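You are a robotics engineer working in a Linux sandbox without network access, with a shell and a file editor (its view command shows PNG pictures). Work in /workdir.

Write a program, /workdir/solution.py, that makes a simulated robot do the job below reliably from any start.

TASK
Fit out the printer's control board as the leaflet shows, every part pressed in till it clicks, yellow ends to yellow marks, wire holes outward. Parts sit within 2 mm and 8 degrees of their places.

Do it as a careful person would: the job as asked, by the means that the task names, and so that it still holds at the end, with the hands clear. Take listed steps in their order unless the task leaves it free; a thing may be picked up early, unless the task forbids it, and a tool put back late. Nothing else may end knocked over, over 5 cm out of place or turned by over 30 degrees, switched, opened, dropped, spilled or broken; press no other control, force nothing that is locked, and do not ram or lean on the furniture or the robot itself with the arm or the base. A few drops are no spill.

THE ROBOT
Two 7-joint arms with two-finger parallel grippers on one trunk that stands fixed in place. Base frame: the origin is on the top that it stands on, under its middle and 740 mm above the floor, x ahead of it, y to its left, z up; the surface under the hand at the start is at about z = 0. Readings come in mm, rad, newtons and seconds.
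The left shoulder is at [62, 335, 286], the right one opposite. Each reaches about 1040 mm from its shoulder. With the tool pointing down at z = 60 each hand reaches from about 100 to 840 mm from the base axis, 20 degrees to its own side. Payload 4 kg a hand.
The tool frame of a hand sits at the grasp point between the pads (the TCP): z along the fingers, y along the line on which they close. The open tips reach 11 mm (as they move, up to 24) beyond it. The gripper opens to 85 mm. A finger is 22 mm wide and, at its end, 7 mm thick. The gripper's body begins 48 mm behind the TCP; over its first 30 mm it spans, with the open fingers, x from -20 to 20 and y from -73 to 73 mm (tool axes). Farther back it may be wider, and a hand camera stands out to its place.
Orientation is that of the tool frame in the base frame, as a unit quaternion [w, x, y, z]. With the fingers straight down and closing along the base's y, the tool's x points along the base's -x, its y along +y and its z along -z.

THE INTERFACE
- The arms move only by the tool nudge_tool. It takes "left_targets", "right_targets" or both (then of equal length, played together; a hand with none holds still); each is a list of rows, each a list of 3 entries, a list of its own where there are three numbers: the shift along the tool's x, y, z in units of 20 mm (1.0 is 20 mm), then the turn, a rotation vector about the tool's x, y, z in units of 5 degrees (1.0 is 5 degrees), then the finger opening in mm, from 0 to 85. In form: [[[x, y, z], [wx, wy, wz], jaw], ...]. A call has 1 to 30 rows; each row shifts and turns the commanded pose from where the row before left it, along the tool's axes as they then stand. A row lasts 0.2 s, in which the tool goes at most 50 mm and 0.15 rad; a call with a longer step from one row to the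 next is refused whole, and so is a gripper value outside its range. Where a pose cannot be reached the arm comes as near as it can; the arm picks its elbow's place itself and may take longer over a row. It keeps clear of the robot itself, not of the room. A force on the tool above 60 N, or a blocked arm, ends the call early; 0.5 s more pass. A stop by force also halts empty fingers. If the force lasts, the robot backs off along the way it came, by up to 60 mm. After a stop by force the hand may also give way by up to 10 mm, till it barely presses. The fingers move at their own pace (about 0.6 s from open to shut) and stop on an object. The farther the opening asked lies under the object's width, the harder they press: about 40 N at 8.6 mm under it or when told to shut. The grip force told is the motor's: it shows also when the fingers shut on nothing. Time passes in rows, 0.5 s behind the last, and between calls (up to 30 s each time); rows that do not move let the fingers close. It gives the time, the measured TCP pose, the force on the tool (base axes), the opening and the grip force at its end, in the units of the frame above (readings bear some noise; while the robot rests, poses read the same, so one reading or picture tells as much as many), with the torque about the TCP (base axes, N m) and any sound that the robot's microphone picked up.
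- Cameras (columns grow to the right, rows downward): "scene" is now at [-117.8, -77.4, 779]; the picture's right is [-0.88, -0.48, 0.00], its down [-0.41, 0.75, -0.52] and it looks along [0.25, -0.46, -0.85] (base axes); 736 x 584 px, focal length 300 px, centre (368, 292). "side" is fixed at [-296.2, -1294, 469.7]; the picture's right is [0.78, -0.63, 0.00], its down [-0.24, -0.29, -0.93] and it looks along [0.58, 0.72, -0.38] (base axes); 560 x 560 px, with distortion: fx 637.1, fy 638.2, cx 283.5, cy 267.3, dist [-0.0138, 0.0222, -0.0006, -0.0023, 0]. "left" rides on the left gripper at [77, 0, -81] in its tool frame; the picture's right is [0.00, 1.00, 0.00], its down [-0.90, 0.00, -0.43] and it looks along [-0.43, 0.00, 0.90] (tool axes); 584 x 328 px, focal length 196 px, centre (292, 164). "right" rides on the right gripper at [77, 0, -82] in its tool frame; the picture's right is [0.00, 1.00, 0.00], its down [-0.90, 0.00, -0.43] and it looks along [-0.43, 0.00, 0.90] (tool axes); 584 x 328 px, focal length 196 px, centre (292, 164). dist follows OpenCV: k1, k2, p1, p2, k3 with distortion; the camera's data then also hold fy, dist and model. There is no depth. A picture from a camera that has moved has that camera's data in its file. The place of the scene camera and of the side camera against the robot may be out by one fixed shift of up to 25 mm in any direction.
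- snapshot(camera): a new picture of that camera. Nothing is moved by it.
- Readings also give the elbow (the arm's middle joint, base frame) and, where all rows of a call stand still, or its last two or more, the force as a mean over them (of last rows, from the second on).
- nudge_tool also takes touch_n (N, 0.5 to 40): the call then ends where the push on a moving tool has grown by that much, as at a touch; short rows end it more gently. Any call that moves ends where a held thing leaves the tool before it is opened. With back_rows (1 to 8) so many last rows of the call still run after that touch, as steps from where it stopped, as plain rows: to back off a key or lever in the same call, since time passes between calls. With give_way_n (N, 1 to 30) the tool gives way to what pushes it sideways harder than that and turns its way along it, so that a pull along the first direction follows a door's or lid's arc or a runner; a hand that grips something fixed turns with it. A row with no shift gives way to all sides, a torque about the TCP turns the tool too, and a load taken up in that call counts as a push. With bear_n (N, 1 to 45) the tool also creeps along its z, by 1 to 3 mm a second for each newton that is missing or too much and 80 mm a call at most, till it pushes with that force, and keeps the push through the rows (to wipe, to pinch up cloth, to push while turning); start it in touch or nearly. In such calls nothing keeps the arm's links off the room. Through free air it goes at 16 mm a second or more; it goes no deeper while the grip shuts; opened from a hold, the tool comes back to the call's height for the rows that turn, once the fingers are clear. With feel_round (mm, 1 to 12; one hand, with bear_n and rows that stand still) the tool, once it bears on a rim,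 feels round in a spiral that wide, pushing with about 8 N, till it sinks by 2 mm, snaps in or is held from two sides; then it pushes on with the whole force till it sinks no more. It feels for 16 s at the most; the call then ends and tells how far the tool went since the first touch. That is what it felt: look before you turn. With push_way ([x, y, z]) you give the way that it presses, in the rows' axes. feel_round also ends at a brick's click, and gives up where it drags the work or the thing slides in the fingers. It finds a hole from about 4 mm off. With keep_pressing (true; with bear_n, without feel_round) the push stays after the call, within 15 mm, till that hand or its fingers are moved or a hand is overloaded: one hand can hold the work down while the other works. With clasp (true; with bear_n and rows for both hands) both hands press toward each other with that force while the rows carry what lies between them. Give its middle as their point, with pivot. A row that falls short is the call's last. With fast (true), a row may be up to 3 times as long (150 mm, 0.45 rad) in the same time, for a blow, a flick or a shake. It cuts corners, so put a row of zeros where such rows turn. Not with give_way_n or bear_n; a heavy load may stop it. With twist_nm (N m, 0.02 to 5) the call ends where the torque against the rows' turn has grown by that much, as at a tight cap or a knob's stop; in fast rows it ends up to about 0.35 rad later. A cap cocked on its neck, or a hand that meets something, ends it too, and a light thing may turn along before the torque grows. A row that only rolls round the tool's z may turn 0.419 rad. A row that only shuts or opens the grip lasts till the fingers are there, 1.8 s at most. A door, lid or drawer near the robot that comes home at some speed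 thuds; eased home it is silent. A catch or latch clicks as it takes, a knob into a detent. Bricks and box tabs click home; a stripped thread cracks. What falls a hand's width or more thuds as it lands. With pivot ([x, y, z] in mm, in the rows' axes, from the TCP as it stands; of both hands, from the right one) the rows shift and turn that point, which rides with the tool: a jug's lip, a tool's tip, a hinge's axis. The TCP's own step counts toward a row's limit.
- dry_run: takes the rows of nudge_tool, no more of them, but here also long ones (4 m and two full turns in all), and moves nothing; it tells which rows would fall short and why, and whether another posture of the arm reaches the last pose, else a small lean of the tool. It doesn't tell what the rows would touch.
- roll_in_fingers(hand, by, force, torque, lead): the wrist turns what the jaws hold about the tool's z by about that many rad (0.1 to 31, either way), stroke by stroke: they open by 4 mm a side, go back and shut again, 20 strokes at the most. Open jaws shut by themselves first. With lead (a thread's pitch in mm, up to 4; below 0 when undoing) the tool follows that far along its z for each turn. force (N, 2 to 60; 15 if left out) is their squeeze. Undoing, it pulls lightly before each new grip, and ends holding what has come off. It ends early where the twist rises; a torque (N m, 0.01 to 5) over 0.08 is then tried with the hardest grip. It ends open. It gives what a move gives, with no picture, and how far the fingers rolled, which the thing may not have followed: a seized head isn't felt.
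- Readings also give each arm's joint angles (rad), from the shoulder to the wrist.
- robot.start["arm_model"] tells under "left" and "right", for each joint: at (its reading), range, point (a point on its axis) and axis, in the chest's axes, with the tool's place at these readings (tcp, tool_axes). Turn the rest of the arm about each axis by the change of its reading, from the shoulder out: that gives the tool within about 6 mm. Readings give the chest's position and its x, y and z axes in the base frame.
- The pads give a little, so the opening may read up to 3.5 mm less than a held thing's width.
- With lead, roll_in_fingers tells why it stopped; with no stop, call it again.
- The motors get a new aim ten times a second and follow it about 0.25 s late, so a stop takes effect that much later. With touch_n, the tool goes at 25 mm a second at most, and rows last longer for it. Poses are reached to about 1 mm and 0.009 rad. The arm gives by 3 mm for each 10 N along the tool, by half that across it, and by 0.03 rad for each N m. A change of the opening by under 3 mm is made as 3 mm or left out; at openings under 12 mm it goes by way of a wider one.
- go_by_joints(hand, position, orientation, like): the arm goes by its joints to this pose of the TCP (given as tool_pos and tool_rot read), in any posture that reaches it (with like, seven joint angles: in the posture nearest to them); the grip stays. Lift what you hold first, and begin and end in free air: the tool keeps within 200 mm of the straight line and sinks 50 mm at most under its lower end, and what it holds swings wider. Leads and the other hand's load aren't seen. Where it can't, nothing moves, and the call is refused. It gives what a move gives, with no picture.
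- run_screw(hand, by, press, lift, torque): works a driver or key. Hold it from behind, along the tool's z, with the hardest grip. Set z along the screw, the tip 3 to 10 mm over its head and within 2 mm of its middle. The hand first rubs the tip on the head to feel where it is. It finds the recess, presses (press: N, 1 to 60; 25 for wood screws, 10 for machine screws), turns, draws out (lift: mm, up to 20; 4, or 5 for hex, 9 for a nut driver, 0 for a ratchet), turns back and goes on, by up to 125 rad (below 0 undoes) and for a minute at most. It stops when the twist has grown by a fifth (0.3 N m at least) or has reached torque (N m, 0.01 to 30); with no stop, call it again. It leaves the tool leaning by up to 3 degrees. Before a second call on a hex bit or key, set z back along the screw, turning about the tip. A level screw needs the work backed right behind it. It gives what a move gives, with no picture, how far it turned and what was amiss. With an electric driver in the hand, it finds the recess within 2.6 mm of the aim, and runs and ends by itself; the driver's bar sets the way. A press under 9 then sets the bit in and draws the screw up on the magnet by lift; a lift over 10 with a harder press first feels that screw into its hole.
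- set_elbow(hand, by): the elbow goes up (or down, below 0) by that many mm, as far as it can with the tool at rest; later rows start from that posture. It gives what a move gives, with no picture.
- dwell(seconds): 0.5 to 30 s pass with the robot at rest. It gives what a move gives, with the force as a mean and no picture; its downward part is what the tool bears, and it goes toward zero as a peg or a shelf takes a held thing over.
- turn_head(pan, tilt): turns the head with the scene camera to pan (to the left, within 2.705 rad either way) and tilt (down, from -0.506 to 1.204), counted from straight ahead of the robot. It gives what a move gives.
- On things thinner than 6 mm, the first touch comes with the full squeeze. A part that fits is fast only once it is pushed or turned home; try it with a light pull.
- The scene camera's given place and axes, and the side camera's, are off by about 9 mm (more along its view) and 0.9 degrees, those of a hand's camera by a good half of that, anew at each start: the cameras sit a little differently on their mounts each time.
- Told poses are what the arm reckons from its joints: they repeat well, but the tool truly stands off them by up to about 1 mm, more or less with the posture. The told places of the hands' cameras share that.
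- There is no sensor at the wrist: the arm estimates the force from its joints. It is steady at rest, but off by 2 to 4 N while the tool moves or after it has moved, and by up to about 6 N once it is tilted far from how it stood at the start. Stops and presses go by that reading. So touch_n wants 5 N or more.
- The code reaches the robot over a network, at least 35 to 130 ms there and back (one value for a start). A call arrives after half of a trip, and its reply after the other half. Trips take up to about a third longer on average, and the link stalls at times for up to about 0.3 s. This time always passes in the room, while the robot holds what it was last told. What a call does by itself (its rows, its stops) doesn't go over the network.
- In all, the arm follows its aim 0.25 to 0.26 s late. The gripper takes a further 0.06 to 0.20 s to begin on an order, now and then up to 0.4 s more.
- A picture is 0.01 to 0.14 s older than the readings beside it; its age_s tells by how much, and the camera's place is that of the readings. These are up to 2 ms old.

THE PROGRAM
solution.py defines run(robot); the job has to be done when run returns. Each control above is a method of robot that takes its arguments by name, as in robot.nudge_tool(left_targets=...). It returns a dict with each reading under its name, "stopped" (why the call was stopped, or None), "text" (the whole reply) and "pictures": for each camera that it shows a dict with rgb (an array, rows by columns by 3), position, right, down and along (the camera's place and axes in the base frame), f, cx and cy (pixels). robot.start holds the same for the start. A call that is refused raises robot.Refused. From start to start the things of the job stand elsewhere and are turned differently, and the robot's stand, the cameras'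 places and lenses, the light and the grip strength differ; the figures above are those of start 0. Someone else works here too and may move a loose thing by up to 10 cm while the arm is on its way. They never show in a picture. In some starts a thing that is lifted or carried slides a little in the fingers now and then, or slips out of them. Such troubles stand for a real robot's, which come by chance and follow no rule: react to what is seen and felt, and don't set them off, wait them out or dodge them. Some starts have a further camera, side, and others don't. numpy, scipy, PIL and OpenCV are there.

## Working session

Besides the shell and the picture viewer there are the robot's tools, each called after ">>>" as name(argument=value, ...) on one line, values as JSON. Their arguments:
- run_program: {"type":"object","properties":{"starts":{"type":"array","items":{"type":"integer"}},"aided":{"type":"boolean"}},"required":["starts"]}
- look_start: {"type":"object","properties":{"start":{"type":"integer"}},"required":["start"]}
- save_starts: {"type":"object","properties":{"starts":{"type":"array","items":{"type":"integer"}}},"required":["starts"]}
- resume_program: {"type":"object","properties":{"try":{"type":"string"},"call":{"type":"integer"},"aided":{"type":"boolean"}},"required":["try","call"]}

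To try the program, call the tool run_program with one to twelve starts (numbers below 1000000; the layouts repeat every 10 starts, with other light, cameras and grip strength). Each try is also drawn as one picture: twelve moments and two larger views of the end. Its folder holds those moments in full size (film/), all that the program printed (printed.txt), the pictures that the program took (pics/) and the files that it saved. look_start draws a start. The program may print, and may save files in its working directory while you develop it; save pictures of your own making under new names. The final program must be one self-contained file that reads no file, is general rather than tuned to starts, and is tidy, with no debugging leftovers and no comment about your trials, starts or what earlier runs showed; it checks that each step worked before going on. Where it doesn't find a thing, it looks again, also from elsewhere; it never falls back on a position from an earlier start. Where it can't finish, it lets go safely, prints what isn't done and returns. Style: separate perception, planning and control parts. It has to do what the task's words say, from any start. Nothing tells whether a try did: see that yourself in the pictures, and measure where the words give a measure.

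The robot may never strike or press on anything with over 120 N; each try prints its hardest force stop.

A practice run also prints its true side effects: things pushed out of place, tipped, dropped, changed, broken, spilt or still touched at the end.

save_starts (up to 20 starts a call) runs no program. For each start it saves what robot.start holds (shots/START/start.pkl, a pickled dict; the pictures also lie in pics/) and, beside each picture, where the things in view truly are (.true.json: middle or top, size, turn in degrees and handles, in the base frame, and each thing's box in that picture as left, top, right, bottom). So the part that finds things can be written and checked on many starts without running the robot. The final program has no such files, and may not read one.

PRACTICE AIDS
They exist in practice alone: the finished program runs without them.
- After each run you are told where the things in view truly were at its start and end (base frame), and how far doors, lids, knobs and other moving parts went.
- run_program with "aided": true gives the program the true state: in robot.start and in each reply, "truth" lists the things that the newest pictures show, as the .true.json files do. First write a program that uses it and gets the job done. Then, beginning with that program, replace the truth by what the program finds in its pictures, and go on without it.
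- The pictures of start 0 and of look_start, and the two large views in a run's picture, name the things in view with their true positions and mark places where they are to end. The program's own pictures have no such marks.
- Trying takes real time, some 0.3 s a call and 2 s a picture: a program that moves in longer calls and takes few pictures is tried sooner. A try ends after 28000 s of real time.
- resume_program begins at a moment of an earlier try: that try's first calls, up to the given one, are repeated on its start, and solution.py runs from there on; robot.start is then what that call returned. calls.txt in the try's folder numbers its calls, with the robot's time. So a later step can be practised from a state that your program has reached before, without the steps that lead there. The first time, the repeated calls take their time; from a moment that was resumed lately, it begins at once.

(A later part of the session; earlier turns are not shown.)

```bash
cd /workdir; cat src/e_things*; cat src/b_things*
```

```text
# ======================================================================================
# Perception: the parts
# ======================================================================================

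HUE_LIMITS = (12, 36, 70, 175, 246, 325)
RED, ORANGE, YELLOW, GREEN, BLUE, PURPLE, WHITE = range(7)
USUAL_HUES = {
    STEPPER: [(0, 15, 8, 0, 62, 12, 3), (0, 6, 3, 0, 13, 75, 3)],
    EXTRUDER: [(1, 36, 56, 0, 0, 6, 1), (0, 12, 10, 0, 2, 73, 3)],
    FUSE_20: [(0, 3, 92, 0, 0, 0, 5)], FUSE_15: [(0, 0, 0, 0, 90, 0, 10)], FUSE_10: [(88, 2, 0, 0, 0, 0, 10)],
    RELAY: [(0, 1, 1, 0, 1, 0, 97)], RADIO: [(0, 5, 15, 0, 42, 1, 37), (0, 10, 10, 0, 70, 1, 9)],
    NARROW: [(0, 0, 0, 97, 0, 0, 3)], WIDE: [(2, 96, 0, 0, 0, 0, 2)], BRIDGE: [(2, 97, 0, 0, 0, 0, 1)],
}
HUE_MATERIALS = {RED: 'red orange', ORANGE: 'orange gold yellow pins', YELLOW: 'yellow gold pins', GREEN: 'green',
                 BLUE: 'blue navy purple metal', PURPLE: 'purple', WHITE: 'white metal gold any'}
LONGEST_SMALL_PART = 75.0
GOOD_READING, FAIR_READING = 0.5, 0.3


@dataclass
class Blob:
    """A coloured patch in a view: its pixels, the box round it on the bench and its share of each hue."""
    view: View
    pixels: np.ndarray
    pose: np.ndarray
    size: np.ndarray
    hues: np.ndarray
    whole: bool

    @property
    def distance(self):
        """From the camera; a blob that is cut off counts as a far one."""
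        return np.linalg.norm((self.view.camera - self.pose)[:3, 3]) + 500 * (not self.whole)

    def share_in(self, mask):
        return mask[self.pixels[:, 1], self.pixels[:, 0]].mean()

    def likeness(self, kind):
        """From 0 to 1."""
        if (kind is BRIDGE) != (self.size[1] > LONGEST_SMALL_PART) and (self.whole or kind is not BRIDGE):
            return 0.0
        return max(np.sqrt(self.hues * usual / 100).sum() for usual in USUAL_HUES[kind])


def hue_classes(view, bare):
    """For each pixel its hue; -1 for grey and for the holders' pink."""
    soft = smooth(view.rgb, 0.6)
    angle = cv2.cvtColor(soft, cv2.COLOR_RGB2HSV)[..., 0]
    hue = np.digitize(angle, HUE_LIMITS) % 6
    hue[(angle > 312) & (angle < 354) & (soft[..., 0] < 2.5 * soft[..., 1])] = -1
    top = fill_in(soft, bare + np.float32(1e-4), 10).mean(-1)
    white = soft.min(-1) > 1.3 * np.maximum(top, 0.75)
    return np.where(colourfulness(soft) > 0.27, hue, np.where(white, WHITE, -1))


def foreign_hues(view, hue, shape, board):
    """Mask of the pixels whose hue nothing has that belongs to the board there."""
    ids, table = draw(view, np.r_[0, 0, view.rgb.shape[1::-1]], [(PLATE, board), (shape, board)])
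    materials, margin = table[ids, 2], int(2 * view.f / np.linalg.norm((view.camera - board)[:3, 3]) + 1.5)
    foreign = np.zeros(hue.shape, bool)
    for own, names in HUE_MATERIALS.items():
        foreign |= (hue == own) & ~grown(np.isin(materials, [MATERIAL[name] for name in names.split()]), margin)
    return opened(foreign, 3)


def find_blobs(view, bare, holders, shape, board, strays):
    """Patches of the size of a part that lie amid the bare top and the holders; with `strays` also on the board."""
    hue = hue_classes(view, bare)
    on_holder = cover(view, [apply(at, HOLDER.outline) for at in holders], 3)
    on_board = cover(view, apply(board, np.vstack([shape.corners, PLATE.corners[1:]])), 3)
    hue[on_holder & (hue == RED) & (view.rgb[..., 0] < np.maximum(2.5 * view.rgb[..., 1], 0.7))] = -1
    hue[grown(on_board, 3) & (hue == GREEN) & (view.rgb[..., 1] < 1.0)] = -1
    usable = (view.free > 0) & (~on_board | (strays and foreign_hues(view, hue, shape, board)))
    coloured = opened((hue >= 0) & usable, 2)
    fans = grown(opened(hue == ORANGE, 4), int(17 * view.f / view.camera[2, 3])) & (view.rgb.max(-1) < 0.5) & usable
    ground = bare | on_holder | on_board | cover(view, apply(board, PLATE.corners))
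    cut = grown(np.pad(view.free[1:-1, 1:-1], 1) == 0, 1)
    count, labels, stats, _ = cv2.connectedComponentsWithStats(grown(coloured | fans, 1).astype(np.uint8))
    blobs = []
    for label in range(1, count):
        x, y, w, h, _ = stats[label]
        window = np.array([max(x - 12, 0), max(y - 12, 0), x + w + 12, y + h + 12])
        patch = crop(labels, window) == label
        pixels = np.argwhere(patch & crop(coloured, window))[:, ::-1] + window[:2]
        ring = grown(patch, 10) & ~grown(patch, 4) & (crop(view.free, window) > 0)
        if len(pixels) < 12:
            continue
        z = 9 + (BOARD_HEIGHT + 3) * (on_board[pixels[:, 1], pixels[:, 0]].mean() > 0.6)
        (x, y), size, angle = cv2.minAreaRect(view.on_plane(pixels, z)[:, :2].astype(np.float32))
        hues = np.bincount(hue[pixels[:, 1], pixels[:, 0]], minlength=7) / len(pixels)
        longest, open_share = (260, 0.25) if hues[ORANGE] > 0.7 else (LONGEST_SMALL_PART, 0.45)
        if min(size) > 3.5 and 9 < max(size) < longest and crop(ground, window)[ring].sum() > open_share * ring.sum():
            blobs.append(Blob(view, pixels, shift(x, y, z) @ turn(EZ, angle + 90 * (size[0] > size[1])), np.sort(size), hues,
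                              not cut[pixels[:, 1], pixels[:, 0]].any()))
    return blobs


def crossing(blobs):
    """Where the lines of sight to the blobs meet, kept near the bench top."""
    matrix, vector = np.diag([1e-4, 1e-4, 0.03]), np.diag([1e-4, 1e-4, 0.03]) @ blobs[0].pose[:3, 3]
    for blob in blobs:
        eye = blob.view.camera[:3, 3]
        way = unit(blob.pose[:3, 3] - eye)
        across = (np.eye(3) - np.outer(way, way)) * (1 if blob.whole else 0.05)
        matrix, vector = matrix + across, vector + across @ eye
    return np.linalg.solve(matrix, vector)


class Patch:
    """A window of a view round a part, with how much better each material suits a pixel than what lies behind.

    The scenery is a list of (shape, pose); where it stands in front of the part, pixels are left out.
    The core is a list of convex outlines that the part is expected to fill.
    """

    def __init__(self, view, outline, scenery=(), core=()):
        view = with_ground(view, outline, core)
        self.view, self.window, self.scenery = view, view.window(outline, 5), scenery
        image, free = crop(view.rgb, self.window), crop(view.free, self.window)
        if scenery:
            behind = Comparison(view, self.window, scenery, true_colours=True)
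            depth = apply(inverse(view.camera), outline.mean(0))[2]
            free[grown(behind.nearness(len(scenery) - 1) > 1 / (depth - 13), 1)] = 0
            ground = behind.drawn
        else:
            ground = fill_in(image, crop(view.ground, self.window) * free + np.float32(1e-6), 3)

        def misfit(expected):
            return np.log1p(((image - expected) ** 2).sum(-1) / 0.3 ** 2) * free
        self.empty = misfit(ground)
        gains = np.array([self.empty - misfit(nearest_shade(image, m, view.dim)) - 0.1 for m in MATERIAL.values()], np.float32)
        gains[MATERIAL['any']] = gains[1:].max(0) / 2
        self.gains = np.pad(gains, ((0, 0), (1, 1), (1, 1)))

    def scores(self, shape, at, offsets):
        """How well the shape suits the window at a pose, moved by each of the offsets."""
        ids, table = draw(self.view, self.window, [(shape, at)])
        rows, columns = np.nonzero(ids)
        du, dv = np.rint(self.view.project(at[:3, 3] + offsets) - self.view.project(at[:3, 3])).astype(int).T[..., None]
        h, w = self.gains.shape[1:]
        return self.gains[table[ids[rows, columns], 2].astype(int), (rows + dv + 1).clip(0, h - 1), (columns + du + 1).clip(0, w - 1)].sum(1)


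@dataclass
class Reading:
    """A part's kind and pose as read from views, the share of the picture's misfit that it explains, and its cost."""
    kind: Kind
    pose: np.ndarray
    explained: float
    cost: float


def with_ground(view, outline, core):
    """A copy of the view with a mask of the pixels that may show what lies behind a part."""
    soft, window, filled = smooth(view.rgb, 0.6), view.window(outline, 16), cover(view, core, 2)
    pink = (soft[..., 0] > soft[..., 2]) & (soft[..., 2] > soft[..., 1]) & (soft[..., 0] < 2.5 * soft[..., 1])
    usual = np.median(np.r_[crop(soft, window)[crop((view.free > 0) & ~filled, window)].mean(-1), 1])
    odd = ((colourfulness(soft) > 0.27) & ~pink) | (soft.min(-1) > 1.35 * max(usual, 0.75))
    margin = int(3 * view.f / np.linalg.norm(view.camera[:3, 3] - outline.mean(0)) + view.blur)
    return replace(view, ground=np.float32(~grown(opened(odd, 2), margin) & ~filled), free=view.free.copy())


def box_round(shape, at, margin):
    return apply(at, shape.outline + margin * (2 * CORNER_BITS - 1))


def same_pose(kind, a, b, mm=5, degrees=25):
    gaps = [apart(a @ shift(kind.middle), b @ turn(EZ, half) @ shift(kind.middle)) for half in (0, 180)[:1 + kind.reversible]]
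    return any(gap[0] < mm and gap[1] < degrees for gap in gaps)


def about_middle(kind, at, mm, degrees):
    return held_near(at, mm, degrees, kind.middle)


def read_part(kind, at, patches, softens, prior, shape=None):
    views, windows, scenery = [p.view for p in patches], [p.window for p in patches], patches[0].scenery
    at, _, seen = fit_pose(shape or kind.shape, at, views, softens, prior, scenery, windows, true_colours=True)
    cost = sum(c.cost() + (p.empty * (1 - c.trust)).sum() * 0.3 for c, p in zip(seen, patches))
    own = [grown(c.nearness(len(scenery)) > 0, 1) * c.trust for c in seen]
    left = sum((np.log1p(c.error / 0.3 ** 2) * weight).sum() for c, weight in zip(seen, own))
    before = sum((p.empty * weight).sum() for p, weight in zip(patches, own))
    return Reading(kind, at, 1 - (left + 5) / (before + 5), cost)


def resting(kind, at, levels, degrees=9):
    """The pose laid flat on one of the levels, if it nearly rests there."""
    rest = max(kind.rests, key=lambda r: r[2, :3] @ at[2, :3])
    if rest[2, :3] @ at[2, :3] < np.cos(np.radians(degrees)):
        return None
    flat = pose(Rotation.align_vectors([EZ], [at[:3, :3] @ rest[2, :3]])[0].as_matrix() @ at[:3, :3])
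    middle, flat = apply(at, kind.middle), kind.set_down(flat)
    height = middle[2] - apply(flat, kind.middle)[2]
    level = min(levels, key=lambda z: abs(z - height))
    return shift(middle[0], middle[1], level) @ flat if abs(level - height) < 3.5 else None


def guesses(kind, centre, blob, leaning):
    """Poses in which a part may lie at a place."""
    yaws = range(0, 360, 15)
    if kind is BRIDGE:
        across = np.degrees(untwist(blob.pose)[5])
        return [shift(*centre[:2], 0) @ turn(EZ, across + off - np.degrees(np.arctan2(-rest[0, 1], rest[1, 1]))) @ rest
                for rest in kind.rests if abs(rest[2, 1]) < 0.2 for off in (-12, -6, 0, 6, 12, 168, 174, 180, 186, 192)]
    poses = [turn(EZ, yaw) @ rest for rest in kind.rests for yaw in yaws[:12 if kind.reversible and abs(rest[2, 2]) > 0.9 else 24]]
    if leaning:
        poses += [kind.set_down(pose(rot)) for rot in Rotation.random(700, random_state=1).as_matrix()]
    return [shift(*centre[:2], leaning * max(0, centre[2] - apply(at, kind.middle)[2])) @ at for at in poses]


def look_alikes(kind, at, levels, leaning):
    """The other poses in which the part's body would fill about the same box."""
    centre, size = kind.body.outline.mean(0), np.ptp(kind.body.outline, axis=0)
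    poses = [at]
    for rot in Rotation.create_group('O').as_matrix():
        other = at @ shift(centre) @ pose(rot) @ shift(-centre)
        other = other if leaning else resting(kind, other, levels, 16)
        if other is not None and np.abs(np.abs(rot) @ size - size).max() < 5 and not any(same_pose(kind, other, p, 9) for p in poses):
            poses.append(other)
    return poses[1:]


def recognise(blobs, kinds, levels, leaning, scenery):
    """Readings of the part that the blobs show from several sides, the best first."""
    centre, widest = crossing(blobs), max(blobs, key=lambda blob: (blob.whole, -blob.size[1]))
    half = np.r_[widest.size / 2 + 22, 26] if kinds == [BRIDGE] else np.array([1, 1, 0.8]) * max(19, widest.size[1] / 2 + 4)
    reach = 18 if kinds == [BRIDGE] else 4.5 + max(0, widest.size[1] - 30) / 2
    outline = apply(shift(centre) @ pose(widest.pose[:3, :3]), half * (2 * CORNER_BITS - 1))
    patches = [Patch(blob.view, outline, scenery) for blob in blobs]
    steps = np.linspace(-reach, reach, 7 if reach < 7 else 11)
    offsets = np.array([(x, y, 0) for x in steps for y in steps])
    rough = []
    for kind in kinds:
        for at in guesses(kind, centre, widest, leaning):
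            scores = sum(patch.scores(kind.shape, at, offsets) for patch in patches[:3])
            rough.append((scores.max(), kind, shift(offsets[scores.argmax()]) @ at))
    readings, tried = [], []
    for _, kind, at in sorted(rough, key=lambda guess: -guess[0]):
        if not any(kind is other and same_pose(kind, at, start, 8, 24) for other, start in tried):
            tried.append((kind, at))
            readings.append(read_part(kind, at, patches, [1.8, 0.9], about_middle(kind, at, (6, 6, 4), 12)))
            if len(tried) == 7 + 5 * leaning:
                break
    best = min(readings, key=lambda reading: reading.cost)
    for at in look_alikes(best.kind, best.pose, levels, leaning):
        readings.append(read_part(best.kind, at, patches, [1.5, 0.9], about_middle(best.kind, at, 3, 6)))
    final = []
    for reading in sorted(readings, key=lambda r: r.cost):
        if len(final) < 3 and not any(r.kind is reading.kind and same_pose(r.kind, r.pose, reading.pose) for r in final):
            final.append(polish(reading, patches, levels, leaning))
    return sorted(final, key=lambda reading: reading.cost)


def polish(reading, patches, levels, leaning):
    """The reading fitted finely: flat on a level if that suits the pictures about as well."""
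    kind = reading.kind
    free = read_part(kind, reading.pose, patches, [0.5, 0], about_middle(kind, reading.pose, 4, 8))
    flat = resting(kind, free.pose, levels)
    if flat is not None:
        flat = read_part(kind, flat, patches, [0.5, 0], about_middle(kind, flat, (4, 4, 0.3), (0.2, 0.2, 8)))
        if not leaning or flat.cost < 1.12 * free.cost:
            return flat
    return replace(free, cost=free.cost * (1.03 if leaning else 1.2))


def hole_evidence(kind, at, view):
    """Up to 1 where a view shows a terminal block's wire holes, or its plain back, as the pose has them; down to -1 if not."""
    sight = unit(apply(inverse(at), view.camera[:3, 3]) - kind.middle)
    if abs(sight[0]) < 0.25:
        return 0.0
    at = fit_pose(kind.shape, at, [view], [1.2, 0.5], about_middle(kind, at, 1.5, 1.5))[0]
    points = np.array([[(np.sign(sight[0]) * 6.8, box.y + dy, z) for box in kind.shape.boxes if box.material == 'hole'
                        for dy in (-0.7, 0, 0.7) for z in zs] for zs in ((4.3, 5.3, 6.3), (10.3, 11, 11.7))])
    points = apply(at, points)
    if not view.shows(points.reshape(-1, 3)).all():
        return 0.0
    holes, plain = cv2.remap(view.rgb.max(-1), view.project(points).astype(np.float32), None, cv2.INTER_LINEAR).mean(1)
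    weight = np.clip((abs(sight[0]) - 0.2) / 0.4, 0, 1) * np.clip(plain / 0.3 - 0.5, 0, 1)
    return float(np.sign(sight[0]) * np.clip((holes / plain - 0.8) / 0.14, -1, 1) * weight)


def confirm(kind, at, view, scenery):
    """The reading of a part from one near view, close to where it was found before and at the same height."""
    patch = Patch(view, box_round(kind.shape, at, 3), scenery)
    reading = read_part(kind, at, [patch], [1.5, 0.6, 0], about_middle(kind, at, (1, 1, 0.7), (0.2, 0.2, 1.5)))
    return replace(reading, pose=shift(0, 0, at[2, 3] - reading.pose[2, 3]) @ reading.pose)


def without(view, outlines, margin):
    """The view with what these convex things cover left out."""
    return replace(view, free=view.free * ~cover(view, outlines, margin))


def locate_board(shape, board, view, place):
    """The board's pose as one near view shows it, fitted round one place on it."""
    window = view.window(apply(board, place + (70, 70, 10) * (2 * CORNER_BITS - 1)), 0)
    prior = held_near(board, (1.5, 1.5, 0.8), (0.15, 0.15, 0.4), place)
    return fit_pose(shape, board, [view], [1.8, 0.6, 0], prior, windows=[window], true_colours=True)[0]


def trued_up(view, shape, board, place):
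    """The view with its camera moved so that the board shows just where it is known to be."""
    return replace(view, camera=board @ inverse(locate_board(shape, board, view, place)) @ view.camera)


def read_in_hand(kind, handle, held, view):
    """The reading of a held part over plain ground, in the tool frame. It may have slid and turned between the pads."""
    at, axes = view.tool @ held, view.tool[:3, :3]
    pivot = apply(at, handle.middle)
    patch = Patch(replace(view, dim=0.4), box_round(kind.shape, at, 7), core=[apply(at, kind.hull)])

    def read(start, mm, degrees):
        prior = held_near(start, (mm, 0.4, mm), (0.7, degrees, 0.7), handle.middle, axes)
        return read_part(kind, start, [patch], [1.3, 0.6, 0], prior)
    slides = np.arange(-10, 10.1, 0.5)[:, None] * (axes @ (0.45, 0, 0.9))
    starts = [at]
    for degrees in (-12, 0, 12):
        turned = shift(pivot) @ turn(axes[:, 1], degrees) @ shift(-pivot) @ at
        starts.append(shift(slides[patch.scores(kind.shape, turned, slides).argmax()]) @ turned)
    kept = read(at, 0.7, 1.5)
    slid = min((read(start, 2, 4) for start in starts), key=lambda reading: reading.cost * (1 + apart(at, reading.pose)[1] / 100))
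    has_slid = slid.cost < 0.66 * kept.cost and slid.explained > 0.6 and not same_pose(kind, slid.pose, at, 1.2, 90)
    reading = slid if has_slid else kept
    return replace(reading, pose=inverse(view.tool) @ reading.pose)


def read_in_seat(kind, goal, views, scenery):
    """Readings of a part that should sit in its seat: as it should, and as it may stand instead."""
    patches = [Patch(view, box_round(kind.body, goal, 5), scenery) for view in views]

    def read(at, mm, degrees):
        return read_part(kind, at, patches, [1.5, 0.6, 0], about_middle(kind, at, mm, degrees), kind.body)
    others = [read(goal @ shift(0, 0, up), 2, 10) for up in (0, 4)]
    return read(goal, 0.3, 1), others + [read(goal @ turn(EZ, 180), 0.3, 1)] * (not kind.reversible)


def pin_rows(y, length=6.0):
    boxes = []
    for side in (-y, y):
        boxes += [Box('black', 0, side, 20.2, 2.4, 0, 2.5)]
        boxes += [Box('pins', (i - 3.5) * 2.54, side, 0.64, 0.64, -length, 0) for i in range(8)]
    return boxes


def driver_shape(colour):
    return Shape([Box('purple', 0, 0, 20.2, 15.2, 2.5, 4.1), Box(colour, 2, 0, 12.9, 11, 4.1, 16),
                  Box('yellow', -7.7, 0, 4.2, 10, 4.1, 6.3)] + pin_rows(6.35))


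def radio_shape():
    return Shape([Box('navy', 0, 0, 25.7, 24.2, 2.5, 4.2), Box('metal', 2.3, 0, 17, 16, 4.2, 10.2, bevel=0.4),
                  Box('yellow', -10.6, 0, 4.4, 11.8, 4.2, 6.3)] + pin_rows(11))


def fuse_shape(colour):
    boxes = [Box(colour, 0, 0, 18.5, 4.3, 0, 11, bevel=0.3), Box(colour, 0, 0, 19, 5.6, 11, 13, bevel=0.3, group='cap')]
    for side in (-1, 1):
        boxes += [Box('metal', side * 4.6, 0, 5.2, 0.7, -6.5, 0, taper=(1, 0, 1)),
                  Box('any', 0, side * 2.155, 8, 0.01, 3, 8.5, face=2 + (side > 0))]
    return Shape(boxes)


def relay_shape():
    boxes = [Box('white', 0, 0, 19, 15.6, 0, 16, bevel=0.8)]
    for side in (-1, 1):
        boxes += [Box('metal', side * 6, 0, 0.8, 6, -6, 0, taper=(0, 1, 1)),
                  Box('print', 0, side * 7.805, 12.2, 0.01, 7.9, 10.1, face=2 + (side > 0))]
    return Shape(boxes)


def terminal_shape(colour, poles):
    width = 5.08 * poles
    boxes = [Box(colour, 0, 0, 13.6, width + 2.1, 0, 14, bevel=0.7),
             Box(colour, 0, 0, 6.7, width - 2, -8, 0, taper=(0.9, 0.9, 1.5), group='tongue')]
    for y in (np.arange(poles) - (poles - 1) / 2) * 5.08:
        boxes += [mark('any', 0, y, 3.6, 3.6, 14), Box('hole', -6.805, y, 0.01, 3.2, 2.9, 7.7, face=0)]
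    return Shape(boxes)


def bridge_shape():
    boxes = [Box('orange', 0, 0, 32, 176.4, 28.2, 31.1, bevel=0.4)]
    for side in (-1, 1):
        boxes += [Box('orange', 0, side * 82.2, 32, 12, 0, 28.2, group=f'leg{side}'),
                  Box('black', 0, side * 40, 30, 30, 31.1, 39, group=f'fan{side}'), mark('any', 0, side * 40, 26, 26, 39)]
    return Shape(boxes)


def board_shape():
    boxes = [Box('pcb', 0.2, 0, 123.5, 191.4, -1.6, 0), Box('any', -6.4, 0, 19, 19, 0, 1), mark('any', 8, 0, 6, 32, 0)]
    for y in (-60, -30, 0, 30, 60):
        boxes += [Box('black', 35.6, y, 23.2, 17.9, 0, 8.5, group=f'driver{y}'), mark('yellow', 21.5, y, 4.3, 16.1, 0, str(y)),
                  mark('any', 16.5, y, 3.6, 18, 0), mark('any', 52, y, 7, 10, 0), Box('any', 55, y - 15, 7, 7, 0, 7)]
        boxes += [mark('hole', 35.9, y + side, 18.5, 0.95, 8.5) for side in (-6.35, 6.35)]
    boxes += [Box('black', -4.1, -70, 23.8, 26.9, 0, 8.5, group='radio'), mark('yellow', -18.5, -70, 4.3, 16, 0)]
    boxes += [mark('hole', -4.1, -70 + side, 18.6, 0.95, 8.5) for side in (-11, 11)]
    boxes += [Box('black', -6, -30, 21.9, 17.9, 0, 8, group='relay'), mark('any', -20.5, -30, 5, 18, 0)]
    boxes += [mark('hole', -6 + side, -30, 0.95, 6.2, 8) for side in (-6, 6)]
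    for y, colour in ((30, 'yellow'), (54, 'blue'), (78, 'red')):
        boxes += [Box('black', -4.1, y, 21.6, 9, 0, 8.9, group=colour), mark(colour, -20.2, y, 6.5, 15.1, 0, 'label'),
                  mark('any', -20.2, y, 3, 10, 0.01)]
        boxes += [mark('hole', -4.1 + side, y, 5.3, 0.9, 8.9) for side in (-4.6, 4.6)]
    for y, colour, width in ((-62, 'green', 13.3), (-22, 'green', 13.3), (22, 'orange', 23.4), (66, 'orange', 23.4)):
        boxes += [Box(colour, -48, y, 12, width, 0, 10, group=str(y)), mark('hole', -48, y, 7.05, width - 5.1, 10, str(y)),
                  mark('any', -58, y, 4, 22, 0)]
    for side in (-1, 1):
        boxes += [Box('black', 35.9, side * 84.1, 11.6, 6.5, 0, 9, group=f'post{side}')]
        boxes += [Box('any', x, side * 91, 6, 6, 0, 2) for x in (-58, 58)]
    return Shape(boxes)


BOARD = board_shape()
PLATE = Shape([Box('black', 0, 0, 150, 220, -25.6, -17.6)]
              + [Box('gold', x, y, 7, 7, -17.6, -1.6) for x in (-58, 58) for y in (-91, 91)])
HOLDER = Shape([Box('pink', 0, 0, 96, 180, 0, 13), mark('any', 0, 0, 80, 166, 13)])


@dataclass(eq=False)
class Handle:
    """A block of a part that the fingers can close on, along one of the part's axes."""
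    axis: int
    low: tuple
    high: tuple

    def __post_init__(self):
        self.middle = (np.array(self.low) + self.high) / 2
        self.width = self.high[self.axis] - self.low[self.axis]


def handles(axes, half_x, half_y, z0, z1, x=0.0, y=0.0):
    return [Handle('xyz'.index(a), (x - half_x, y - half_y, z0), (x + half_x, y + half_y, z1)) for a in axes]


@dataclass(eq=False)
class Kind:
    """A sort of part. Its frame is that of its seat on the board; `travel` is how far it goes into it."""
    name: str
    shape: Shape
    colour: str
    handles: list
    travel: float
    reversible: bool = False

    def __post_init__(self):
        shape = self.shape
        self.body = Shape([box for box in shape.boxes if box.z1 > 0])
        self.middle, self.pale = shape.outline.mean(0), self.colour == 'white'
        volumes = np.prod(shape.high - shape.low, axis=1)
        self.weight_at = volumes @ (shape.low + shape.high) / 2 / volumes.sum()
        points = np.vstack([corners if hull is None else hull for corners, hull, volume
                            in zip(shape.corners, shape.hulls, volumes) if volume > 1.5])
        self.hull = points[ConvexHull(points).vertices]
        self.rests, self.steady_rests = [], []
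        for down in np.unique(ConvexHull(self.hull).equations[:, :3].round(3), axis=0):
            rest = self.set_down(pose(Rotation.align_vectors([-EZ], [down])[0].as_matrix()))
            steadiness = self._tipping_angle(rest)
            if steadiness > 6 and all(rest[2, :3] @ other[2, :3] < 0.996 for other in self.rests):
                self.rests.append(rest)
                self.steady_rests += [rest] * (steadiness > 20)

    def _tipping_angle(self, rest):
        points, weight = apply(rest, self.hull), apply(rest, self.weight_at)
        foot = cv2.convexHull(points[points[:, 2] < 0.1, :2].astype(np.float32))
        return float(np.degrees(np.arctan2(cv2.pointPolygonTest(foot, weight[:2].tolist(), True), weight[2])))

    def set_down(self, at):
        """The pose moved so that the part's middle is over the origin and it touches z = 0."""
        at = pose(at[:3, :3])
        x, y, _ = apply(at, self.middle)
        return shift(-x, -y, -apply(at, self.hull)[:, 2].min()) @ at

    def balls(self):
        """The part as a few balls, in its own frame."""
        half = self.shape.outline[-1] - self.middle
        count = int(np.ceil(half[1] / 16))
        ys = (2 * np.arange(count) + 1 - count) * half[1] / count
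        return np.array([(*(self.middle + y * EY), np.linalg.norm(half / (1, count, 1))) for y in ys])


def driver_kind(name, colour):
    return Kind(name, driver_shape(colour), colour, handles('xy', 6.45, 5.5, 4.1, 16, x=2) + handles('xy', 10.1, 7.6, 0, 4.1), 6)


def fuse_kind(name, colour):
    return Kind(name, fuse_shape(colour), colour, handles('x', 9.4, 2.15, 0, 13) + handles('y', 9.25, 2.5, 0, 13), 6.5, True)


def terminal_kind(name, colour, poles):
    return Kind(name, terminal_shape(colour, poles), colour, handles('xy', 6.8, 2.54 * poles + 1.05, 0, 14), 8)


STEPPER = driver_kind('stepper driver', 'navy')
EXTRUDER = driver_kind('extruder driver', 'gold')
FUSE_20, FUSE_15, FUSE_10 = fuse_kind('20 A fuse', 'yellow'), fuse_kind('15 A fuse', 'blue'), fuse_kind('10 A fuse', 'red')
RELAY = Kind('relay', relay_shape(), 'white', handles('xy', 9.5, 7.8, 0, 16), 6, True)
RADIO = Kind('radio module', radio_shape(), 'navy', handles('xy', 8.5, 8, 4.2, 10.2, x=2.3) + handles('xy', 12.85, 12.2, 0, 4.2), 6)
NARROW = terminal_kind('narrow terminal block', 'green', 2)
WIDE = terminal_kind('wide terminal block', 'orange', 4)
BRIDGE = Kind('fan bridge', bridge_shape(), 'orange',
              handles('x', 16, 14, 28.2, 31.1) + handles('y', 16, 6, 0, 28, y=82.2) + handles('y', 16, 6, 0, 28, y=-82.2), 9, True)
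TERMINALS = (NARROW, WIDE)
KINDS = (STEPPER, EXTRUDER, FUSE_20, FUSE_15, FUSE_10, RELAY, RADIO, NARROW, WIDE, BRIDGE)


@dataclass(eq=False)
class Seat:
    """A place on the board, and the step of the leaflet that fills it."""
    step: int
    label: str
    kind: Kind
    place: tuple

    @property
    def pose(self):
        return shift(self.place)


@functools.lru_cache(maxsize=8)
def board_with(seats):
    """The board's shape with the parts of these seats in them."""
    return Shape(BOARD.boxes + [replace(box, x=box.x + x, y=box.y + y, z0=box.z0 + z, z1=box.z1 + z, group=box.group + seat.label)
                                for seat in seats for x, y, z in [seat.place] for box in seat.kind.body.boxes])


def leaflet_seats():
    seats = [Seat(2, label, STEPPER, (35.9, y, 8.5)) for label, y in (('X', 60), ('Y', 30), ('Z1', 0), ('Z2', -30))]
    seats += [Seat(2, 'E', EXTRUDER, (35.9, -60, 8.5))]
    seats += [Seat(3, label, kind, (-4.1, y, 8.9))
              for label, kind, y in (('20A', FUSE_20, 30), ('15A', FUSE_15, 54), ('10A', FUSE_10, 78))]
    seats += [Seat(4, 'RELAY', RELAY, (-6, -30, 8)), Seat(5, 'RADIO', RADIO, (-4.1, -70, 8.5))]
    seats += [Seat(6, label, kind, (-48, y, 10))
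              for label, kind, y in (('FAN', NARROW, -62), ('HOT END', NARROW, -22), ('BED', WIDE, 22), ('POWER', WIDE, 66))]
    return seats + [Seat(7, 'FANS', BRIDGE, (35.9, 0, 0))]
```

```bash
cd /workdir; cat src/c_fit*; cat src/g_grasp*; cat src/d_camera*
```

```text
# ======================================================================================
# Perception: drawing shapes and fitting them to pictures
# ======================================================================================

@dataclass
class View:
    """A picture, its camera's pose and what the hand was doing."""
    rgb: np.ndarray
    camera: np.ndarray
    f: float
    centre: np.ndarray
    blur: float = 0.7
    tool: np.ndarray = None
    gap: float = 85.0
    hand: str = ''
    free: np.ndarray = None
    ground: np.ndarray = None
    dim: float = 1.0

    def project(self, points):
        p = apply(inverse(self.camera), points)
        return self.centre + self.f * p[..., :2] / np.maximum(p[..., 2:], 1.0)

    def shows(self, points):
        """Which of the points fall on free pixels of the picture."""
        u, v = np.rint(self.project(points)).astype(int).T
        h, w = self.free.shape
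        inside = (u >= 0) & (u < w) & (v >= 0) & (v < h) & (apply(inverse(self.camera), points)[:, 2] > 20)
        return inside & (self.free[v.clip(0, h - 1), u.clip(0, w - 1)] > 0)

    def rays(self, pixels):
        p = (np.asarray(pixels, float) - self.centre) / self.f
        return np.concatenate([p, np.ones_like(p[..., :1])], -1) @ self.camera[:3, :3].T

    def on_plane(self, pixels, z):
        r = self.rays(pixels)
        return self.camera[:3, 3] + r * ((z - self.camera[2, 3]) / np.minimum(r[..., 2:], -1e-3))

    def window(self, points, margin):
        """The pixel box (left, top, right, bottom) around these points."""
        uv = self.project(points)
        size = self.rgb.shape[1::-1]
        low = np.clip(np.floor(uv.min(0)) - margin, 0, size)
        high = np.clip(np.ceil(uv.max(0)) + margin, 0, size)
        return np.r_[low, high].astype(int)


def crop(image, window):
    return image[window[1]:window[3], window[0]:window[2]]


def smooth(image, sigma):
    return cv2.GaussianBlur(image, (0, 0), sigma, borderType=cv2.BORDER_REPLICATE).reshape(image.shape)


def is_board_green(rgb):
    return (rgb[..., 1] > 1.3 * rgb[..., 0]) & (rgb[..., 1] > 1.1 * rgb[..., 2])


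def fill_in(image, weight, sigma):
    """Smooth estimate of the image from the pixels that carry weight."""
    stack = np.dstack([image * weight[..., None], weight]).astype(np.float32)
    small = cv2.resize(stack, None, fx=.25, fy=.25, interpolation=cv2.INTER_AREA)
    wide = cv2.resize(smooth(small, sigma), stack.shape[1::-1])
    stack = smooth(stack, sigma) + 0.01 * wide + 1e-6 * stack.mean((0, 1))
    return stack[..., :3] / np.maximum(stack[..., 3:], 1e-12)


def draw(view, window, bodies, fine=1):
    """Paints (shape, pose) bodies in order; gives face numbers per pixel and a table of the faces.

    A table row holds the body, the face's shade group, its material and its plane of inverse depth.
    """
    ids = np.zeros(((window[3] - window[1]) * fine, (window[2] - window[0]) * fine), np.uint16)
    table = [(-1, 0, -1, 0, 0, 0)]
    origin = (view.centre - window[:2] + 0.5) * fine - 0.5
    for body, (shape, at) in enumerate(bodies):
        seen = inverse(view.camera) @ at
        eye = inverse(seen)[:3, 3]
        corners = apply(seen, shape.corners)
        uv = origin + view.f * fine * corners[..., :2] / np.maximum(corners[..., 2:], 1.0)
        shown = (corners[..., 2].min(1) > 5) & (uv.max(1) > 0).all(1) & (uv.min(1) < ids.shape[::-1]).all(1)
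        uv = (uv * 16).astype(np.float32)
        height = np.stack([eye - shape.low, eye - shape.high], -1).reshape(-1, 6)
        facing = (height * (-1, 1, -1, 1, -1, 1) > 0.01) & shape.has_face
        for box in shape.back_to_front(eye):
            if not shown[box]:
                continue
            hull = None
            if shape.hulls[box] is not None:
                p = apply(seen, shape.hulls[box])
                hull = cv2.convexHull(((origin + view.f * fine * p[:, :2] / p[:, 2:]) * 16).astype(np.float32))
            for face in np.flatnonzero(facing[box]):
                polygon = uv[box, FACE_CORNERS[face]]
                if hull is not None:
                    polygon = cv2.intersectConvexConvex(polygon, hull)[1]
                    if polygon is None:
                        continue
                cv2.fillConvexPoly(ids, np.rint(polygon).astype(np.int32), len(table), cv2.LINE_8, 4)
                table.append((body, 1 + 1000 * body + 6 * shape.group[box] + face, shape.material[box],
                              *(-seen[:3, face // 2] / height[box, face])))
    return ids, np.array(table)


class Comparison:
    """A drawing of bodies, coloured to match a window of a picture, and what is left over."""

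    def __init__(self, view, window, bodies, soften=0.0, fine=3, true_colours=False):
        self.view, self.window, self.bodies = view, window, bodies
        self.sigma = float(np.hypot(view.blur, soften))
        image = np.ascontiguousarray(crop(view.rgb, window))
        self.image = smooth(image, soften) if soften else image
        ids, self.table = draw(view, window, bodies, fine)
        self.ids = ids[fine // 2::fine, fine // 2::fine]
        _, first, label = np.unique(self.table[:, 1], return_index=True, return_inverse=True)
        self.materials = self.table[first, 2].astype(int)
        h, w, k = *image.shape[:2], len(first)
        cell = (np.arange(h * fine)[:, None] // fine * w + np.arange(w * fine) // fine) * k
        cover = np.bincount((cell + label[ids]).ravel(), minlength=h * w * k).astype(np.float32)
        self.cover = smooth(cover.reshape(h, w, k), self.sigma) / fine ** 2
        self.trust = np.clip(1 - 4 * self.cover[..., self.materials == MATERIAL['any']].sum(-1), 0, 1)
        if view.free is not None:
            self.trust = self.trust * crop(view.free, window)
        self._colour(true_colours)

    def _colour(self, true_colours):
        """Flat colours for the faces; smooth ones for the background and the circuit board."""
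        self.drawn = np.zeros_like(self.image)
        flat = (self.materials >= 0) & (self.materials != MATERIAL['pcb'])
        for ground in (self.materials < 0, self.materials == MATERIAL['pcb']):
            if ground.any():
                share = self.cover[..., ground].sum(-1)
                pure = np.clip(share * 25 - 24, 0, 1) * self.trust
                if self.view.ground is not None:
                    pure = pure * (crop(self.view.ground, self.window) if ground[0] else is_board_green(self.image))
                self.drawn += share[..., None] * fill_in(self.image, pure + 1e-9, 2 + self.sigma)
        a = self.cover.reshape(-1, len(flat))[:, flat]
        rows = np.flatnonzero(a.sum(1) > 0.02)
        rest = (self.image - self.drawn).reshape(-1, 3)[rows]
        usual = COLOURS[self.materials[flat]] * 0.8
        weight = self.trust.ravel()[rows]
        colours = usual
        for _ in range(2):
            aw = a[rows].T * weight
            colours = np.linalg.solve(aw @ a[rows] + 0.3 * np.eye(len(usual)), aw @ rest + 0.3 * usual)
            weight = self.trust.ravel()[rows] / (1 + ((rest - a[rows] @ colours) ** 2).sum(1) / 0.5 ** 2)
        if true_colours:
            colours = nearest_shade(colours, self.materials[flat], self.view.dim)
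        self.colours = dict(zip(np.flatnonzero(flat), colours))
        self.drawn += (a @ colours.astype(np.float32)).reshape(self.image.shape)
        self.left = self.image - self.drawn
        self.error = (self.left ** 2).sum(-1)

    def cost(self, scale=0.3):
        return float((np.log1p(self.error / scale ** 2) * self.trust).sum())

    def mean_cost(self):
        return self.cost() / (self.trust.sum() + 1e-3)

    def rays(self):
        h, w = self.ids.shape
        return np.meshgrid((np.arange(w) + self.window[0] - self.view.centre[0]) / self.view.f,
                           (np.arange(h) + self.window[1] - self.view.centre[1]) / self.view.f)

    def nearness(self, body):
        """The inverse depth of one body's pixels; zero elsewhere."""
        u, v = self.rays()
        plane = (self.table[:, 3:] * (self.table[:, :1] == body))[self.ids]
        return (plane[..., 0] * u + plane[..., 1] * v + plane[..., 2]).astype(np.float32)

    def normal_equations(self, body, scale=0.25):
        """For a small motion of one body, in its own frame."""
        (u, v), near = self.rays(), self.nearness(body)
        near = cv2.dilate(near, np.ones((2 * int(1.5 * self.sigma + 1) + 1,) * 2, np.uint8))
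        du, dv = (cv2.Sobel(self.drawn, cv2.CV_32F, i, 1 - i, ksize=1) / 2 for i in (1, 0))
        use = (near > 0) & ((du ** 2 + dv ** 2).sum(-1) > (0.03 / self.sigma) ** 2) & (self.trust > 0)
        u, v, near, du, dv = u[use], v[use], near[use], du[use], dv[use]
        to_body = inverse(self.bodies[body][1]) @ self.view.camera
        points = apply(to_body, np.c_[u, v, np.ones_like(u)] / near[:, None])
        slope = np.stack([du, dv, -du * u[:, None] - dv * v[:, None]], -1)
        slope = -(self.view.f * near)[:, None, None] * slope @ to_body[:3, :3].T
        jacobian = np.concatenate([slope, np.cross(points[:, None], slope)], -1).reshape(-1, 6)
        weight = np.repeat(self.trust[use] / (scale ** 2 + self.error[use]), 3) / max(1.0, self.sigma ** 2)
        weighted = jacobian.T * weight
        return weighted @ jacobian, weighted @ self.left[use].ravel()


def about_point(point):
    """Takes a small motion of a pose to the shift of one of its points and the turn."""
    carry = np.eye(6)
    carry[:3, 3:] = np.cross(point, np.eye(3))
    return carry


def least_doubt(shape, at, view):
    """The covariance that one view leaves of a pose however sharp it is: widest along the line of sight."""
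    middle = shape.outline.mean(0)
    sight = apply(inverse(at), view.camera[:3, 3]) - middle
    doubt = np.diag([0.002 * np.linalg.norm(sight)] * 3 + [0.35 / shape.radius] * 3) ** 2
    doubt[:3, :3] += np.outer(sight, sight) * (0.25 / shape.radius) ** 2
    back = about_point(-middle)
    return back @ doubt @ back.T


def fit_pose(shape, start, views, softens, prior, scenery=(), windows=None, **options):
    """Refines a shape's pose in the views. prior(pose) gives an offset and its stiffness.

    Returns the pose, its information matrix (in the shape's frame) and the last comparisons.
    """
    at = start
    for soften in softens:
        for _ in range(4):
            info, pull, seen = np.zeros((6, 6)), np.zeros(6), []
            for i, view in enumerate(views):
                window = windows[i] if windows else view.window(apply(at, shape.outline), int(7 + 3 * soften))
                if min(window[2:] - window[:2]) < 8:
                    continue
                bodies = [*scenery, (shape, at)]
                seen.append(Comparison(view, window, bodies, soften, 2 if soften > 1 else 3, **options))
                h, g = seen[-1].normal_equations(len(bodies) - 1)
                damping = np.linalg.inv(np.eye(6) + h @ least_doubt(shape, at, view))
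                info, pull = info + damping @ h, pull + damping @ g
            offset, held = prior(at)
            step = np.linalg.solve(info + held + np.diag([1e-2] * 3 + [1.0] * 3), pull - held @ offset)
            size = np.linalg.norm(step[:3]) + shape.radius * np.linalg.norm(step[3:])
            at = at @ twist(step * min(1, (3 + 3 * soften) / (size + 1e-9)))
            if size < 0.06 + 0.3 * soften:
                break
    return at, info, seen


def held_near(anchor, mm, degrees, about=(0, 0, 0), axes=np.eye(3)):
    """A prior that holds the point `about` of a pose near `anchor`, by so much along and about the axes."""
    spread = np.r_[np.broadcast_to(mm, 3), np.radians(np.broadcast_to(degrees, 3))]
    carry = about_point(about)

    def prior(at):
        to_axes = np.kron(np.eye(2), axes.T @ at[:3, :3]) @ carry
        offset = -untwist(inverse(at @ shift(about)) @ anchor @ shift(about))
        return np.linalg.solve(carry, offset), to_axes.T @ np.diag(spread ** -2.0) @ to_axes
    return prior


# ======================================================================================
# Planning: grasps
# ======================================================================================

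CELL = 0.4
ACROSS, ALONG = np.arange(-17, 17.01, CELL), np.arange(-8, 24, CELL)
BOX_EDGES = np.array([(a, b) for a in range(8) for b in range(a) if a ^ b in (1, 2, 4)])
APPROACHES = np.arange(0, 360, 4)
MOST_TILT = 70


def grip_frame(handle, approach):
    """Tool axes at the handle's middle, in the part's frame."""
    y = np.eye(3)[handle.axis]
    z = turn(y, approach)[:3, :3] @ (EX if handle.axis == 2 else -EZ)
    return pose(np.c_[np.cross(y, z), y, z], handle.middle)


def sections(corners, near, far):
    """Outlines (x, z) of what boxes have between y = near and y = far."""
    a, b = corners[:, BOX_EDGES[:, 0]], corners[:, BOX_EDGES[:, 1]]
    run = b[..., 1] - a[..., 1]
    cuts = np.sort((np.array([near, far]) - a[..., 1:2]) / np.where(np.abs(run) < 1e-6, 1e-6, run)[..., None])
    inside = (cuts[..., 1] > 0) & (cuts[..., 0] < 1)
    points = (a[:, :, None] + np.clip(cuts, 0, 1)[..., None] * (b - a)[:, :, None])[..., ::2]
    return [cv2.convexHull(p[keep].reshape(-1, 2).astype(np.float32))[:, 0] for p, keep in zip(points, inside) if keep.any()]


class PadMap:
    """For one way of closing, maps over the pad's place: its middle line ACROSS and its tip ALONG the tool."""

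    ORIGIN = np.array([ACROSS[0] - 16, ALONG[0] - 42])
    SIZE = (int((np.ptp(ALONG) + 47) / CELL), int((np.ptp(ACROSS) + 32) / CELL))
    PAD = (int(PAD_WIDTH / CELL), int(PAD_LENGTH / CELL))

    @classmethod
    def paint(cls, outlines, approach):
        image = np.zeros(cls.SIZE, np.uint8)
        rot = turn(EY, -approach)[:3:2, :3:2]
        for outline in outlines:
            points = (outline @ rot.T - cls.ORIGIN) / CELL * 8
            cv2.fillConvexPoly(image, np.rint(points).astype(np.int32), 1, cv2.LINE_8, 3)
        return image

    @classmethod
    def _cut(cls, image):
        left, top = np.rint((np.array([ACROSS[0], ALONG[0]]) - cls.ORIGIN) / CELL).astype(int)
        return image[top:top + len(ALONG), left:left + len(ACROSS)]

    @classmethod
    def clearance(cls, outlines, approach):
        distance = cv2.distanceTransform(1 - cls.paint(outlines, approach), cv2.DIST_L2, 3) * CELL
        kernel = np.ones(cls.PAD[::-1], np.uint8)
        return np.minimum(cls._cut(cv2.erode(distance, kernel, anchor=(cls.PAD[0] // 2, cls.PAD[1] - 1))), 4.0)

    @classmethod
    def sums(cls, image):
        anchor = (cls.PAD[0] // 2, cls.PAD[1] - 1)
        return cls._cut(cv2.boxFilter(image.astype(np.float32), -1, cls.PAD, anchor=anchor, normalize=False)) * CELL ** 2


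def finger_outlines(handle, corners, opening, first=0.4):
    """Outlines of the boxes (corners in the part's frame) that lie in the way of either finger."""
    corners = apply(inverse(grip_frame(handle, 0)), corners)
    near, far = handle.width / 2 + first, handle.width / 2 + opening + PAD_THICK + 0.8
    return sections(corners, near, far) + sections(corners, -far, -near)


@dataclass
class Grasp:
    """Where the tool is in the part's frame when the fingers hold it."""
    handle: Handle
    tool: np.ndarray
    cost: float
    margins: tuple = ()

    def flipped(self):
        return Grasp(self.handle, self.tool @ turn(EZ, 180), self.cost, self.margins)


@functools.lru_cache(maxsize=None)
def hold_cost(kind, handle, approach):
    """How poorly the pads would hold, for each of their places."""
    frame = inverse(grip_frame(handle, 0))
    face = sections(apply(frame, np.where(CORNER_BITS, handle.high, handle.low))[None], -1, 1)
    image = PadMap.paint(face, approach)
    area = PadMap.sums(image)
    own = PadMap.clearance(finger_outlines(handle, kind.shape.corners, 3), approach)
    cost = 60 / (area + 1) + 0.02 * np.abs(ACROSS) + margin_cost(own + 0.3)
    return np.where(area > 9, cost, np.inf).astype(np.float16)


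def margin_cost(margin):
    return np.where(margin > 0.5, 1.5 * np.maximum(2.2 - margin, 0) ** 2 - 0.05 * margin + 0.2, np.inf)


def tilt_of(tool):
    return np.degrees(np.arccos(np.clip(-tool[..., 2, 2], -1, 1)))


def grasps(kind, ends, seating=False):
    """The grasps that suit a part at all of the ends, best first. An end is (pose, solids, opening)."""
    found = []
    for handle in kind.handles:
        lever = np.linalg.norm((handle.middle - kind.weight_at)[:2])
        if seating and lever > 20:
            continue
        tilts = np.array([[tilt_of(at @ grip_frame(handle, a)) for a in APPROACHES] for at, _, _ in ends])
        usable = np.flatnonzero(tilts.max(0) <= MOST_TILT)
        if not len(usable):
            continue
        outlines = [finger_outlines(handle, apply(inverse(at), solids.near(apply(at, handle.middle), 60).corners()), opening, -0.5)
                    for at, solids, opening in ends]
        for i in usable:
            margins = [PadMap.clearance(o, APPROACHES[i]) for o in outlines]
            cost = hold_cost(kind, handle, APPROACHES[i]) + sum(margin_cost(m) for m in margins)
            row, column = np.unravel_index(cost.argmin(), cost.shape)
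            if np.isfinite(cost[row, column]):
                tool = grip_frame(handle, APPROACHES[i]) @ shift(ACROSS[column], 0, ALONG[row] - tip_reach(handle.width))
                found.append(Grasp(handle, tool, cost[row, column] + lever / 80 + ((tilts[:, i] / 60) ** 2).sum(),
                                   tuple(m[row, column] for m in margins)))
    return sorted(found, key=lambda grasp: grasp.cost)


CAMERA_MOUNT = shift(77, 0, -81.5) @ turn(EY, -25.5) @ turn(EZ, 90)
OPEN_ZONE = (-40, 330)


def tip_reach(gap):
    """How far the finger tips stand beyond the TCP; they swing on links of 57.5 mm."""
    return np.sqrt(57.5 ** 2 - (gap / 2 - 5.7) ** 2) - 33.0


def gripper_blocks(gap):
    """Convex blocks, in the tool frame, that cover the gripper as its camera sees it. The pads come first."""
    y, z = gap / 2, tip_reach(gap)

    def prism(x, *outline):
        return np.array([(side * x, *corner) for side in (-1, 1) for corner in outline])
    finger = [prism(11, (y, z), (y + 7, z), (y + 7, z - 38), (y, z - 38)),
              prism(7.5, (y + 6, z - 3), (y + 10, z - 4), (y + 14, z - 25), (y + 19, z - 42), (y + 6, z - 52)),
              prism(13.5, (y + 2, z - 41), (y + 8, z - 34), (y + 28, z - 44), (y + 33, z - 50), (y + 4, z - 57)),
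              prism(19.5, (y + 1, z - 44), (y + 8, z - 38), (y + 15, z - 45), (20, -84), (6, -80)),
              prism(8, (y + 21, z - 47), (y + 33, z - 45), (74 + y / 20, -72), (58, -95), (20, -80))]
    return [block * (1, side, 1) for block in finger for side in (1, -1)] + [prism(30, (-38, -62), (38, -62), (38, -90), (-38, -90))]


def clear_of_gripper(view, margin):
    """Mask of the pixels that the gripper leaves free."""
    hidden = np.zeros(view.rgb.shape[:2], np.uint8)
    for block in gripper_blocks(view.gap):
        cv2.fillConvexPoly(hidden, cv2.convexHull(np.rint(view.project(apply(view.tool, block))).astype(np.int32)), 1)
    return 1 - cv2.dilate(hidden, np.ones((2 * margin + 1,) * 2, np.uint8)).astype(np.float32)


def in_open_zone(view):
    """Mask of the pixels that look at the strip before the robot where no furniture stands."""
    h, w = view.rgb.shape[:2]
    x = view.on_plane(np.dstack(np.meshgrid(np.arange(w), np.arange(h))), 0)[..., 0]
    return (x > OPEN_ZONE[0]) & (x < OPEN_ZONE[1])


def hide_balls(view, balls):
    """Takes what the balls cover out of the view's free pixels."""
    seen = apply(inverse(view.camera), balls[:, :3])
    for (u, v), at, radius in zip(view.project(balls[:, :3]), seen, balls[:, 3]):
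        if at[2] > 1.2 * radius and np.linalg.norm(at[:2]) < 2.5 * at[2]:
            cv2.circle(view.free, (int(u), int(v)), int(view.f * radius * np.linalg.norm(at) / at[2] ** 2), 0, -1)


class HandCamera:
    """What has been found out about a hand's camera."""

    def __init__(self, hand):
        self.hand, self.mount, self.blur, self.grey = hand, CAMERA_MOUNT.copy(), 0.7, np.full(3, 105.0)
        self.calibrated = False

    def view(self, picture, tool, gap, robot_balls):
        """The picture with its colours taken against the bench top's grey."""
        view = View(np.float32(picture['rgb']), tool @ self.mount, picture['f'],
                    np.array([picture['cx'], picture['cy']]) - 0.5, self.blur, tool, gap, self.hand)
        view.free = clear_of_gripper(view, 3)
        hide_balls(view, robot_balls)
        top = view.rgb[(view.free > 0) & in_open_zone(view) & (np.ptp(view.rgb, axis=-1) < 0.2 * view.rgb.max(-1))]
        if len(top) > 8000:
            self.grey = np.median(top, axis=0)
        view.rgb /= np.float32(self.grey)
        return view

    def revised(self, view):
        """An earlier view with the camera as it is known now."""
        view = replace(view, camera=view.tool @ self.mount, blur=self.blur)
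        return replace(view, free=view.free * clear_of_gripper(view, 3))
```

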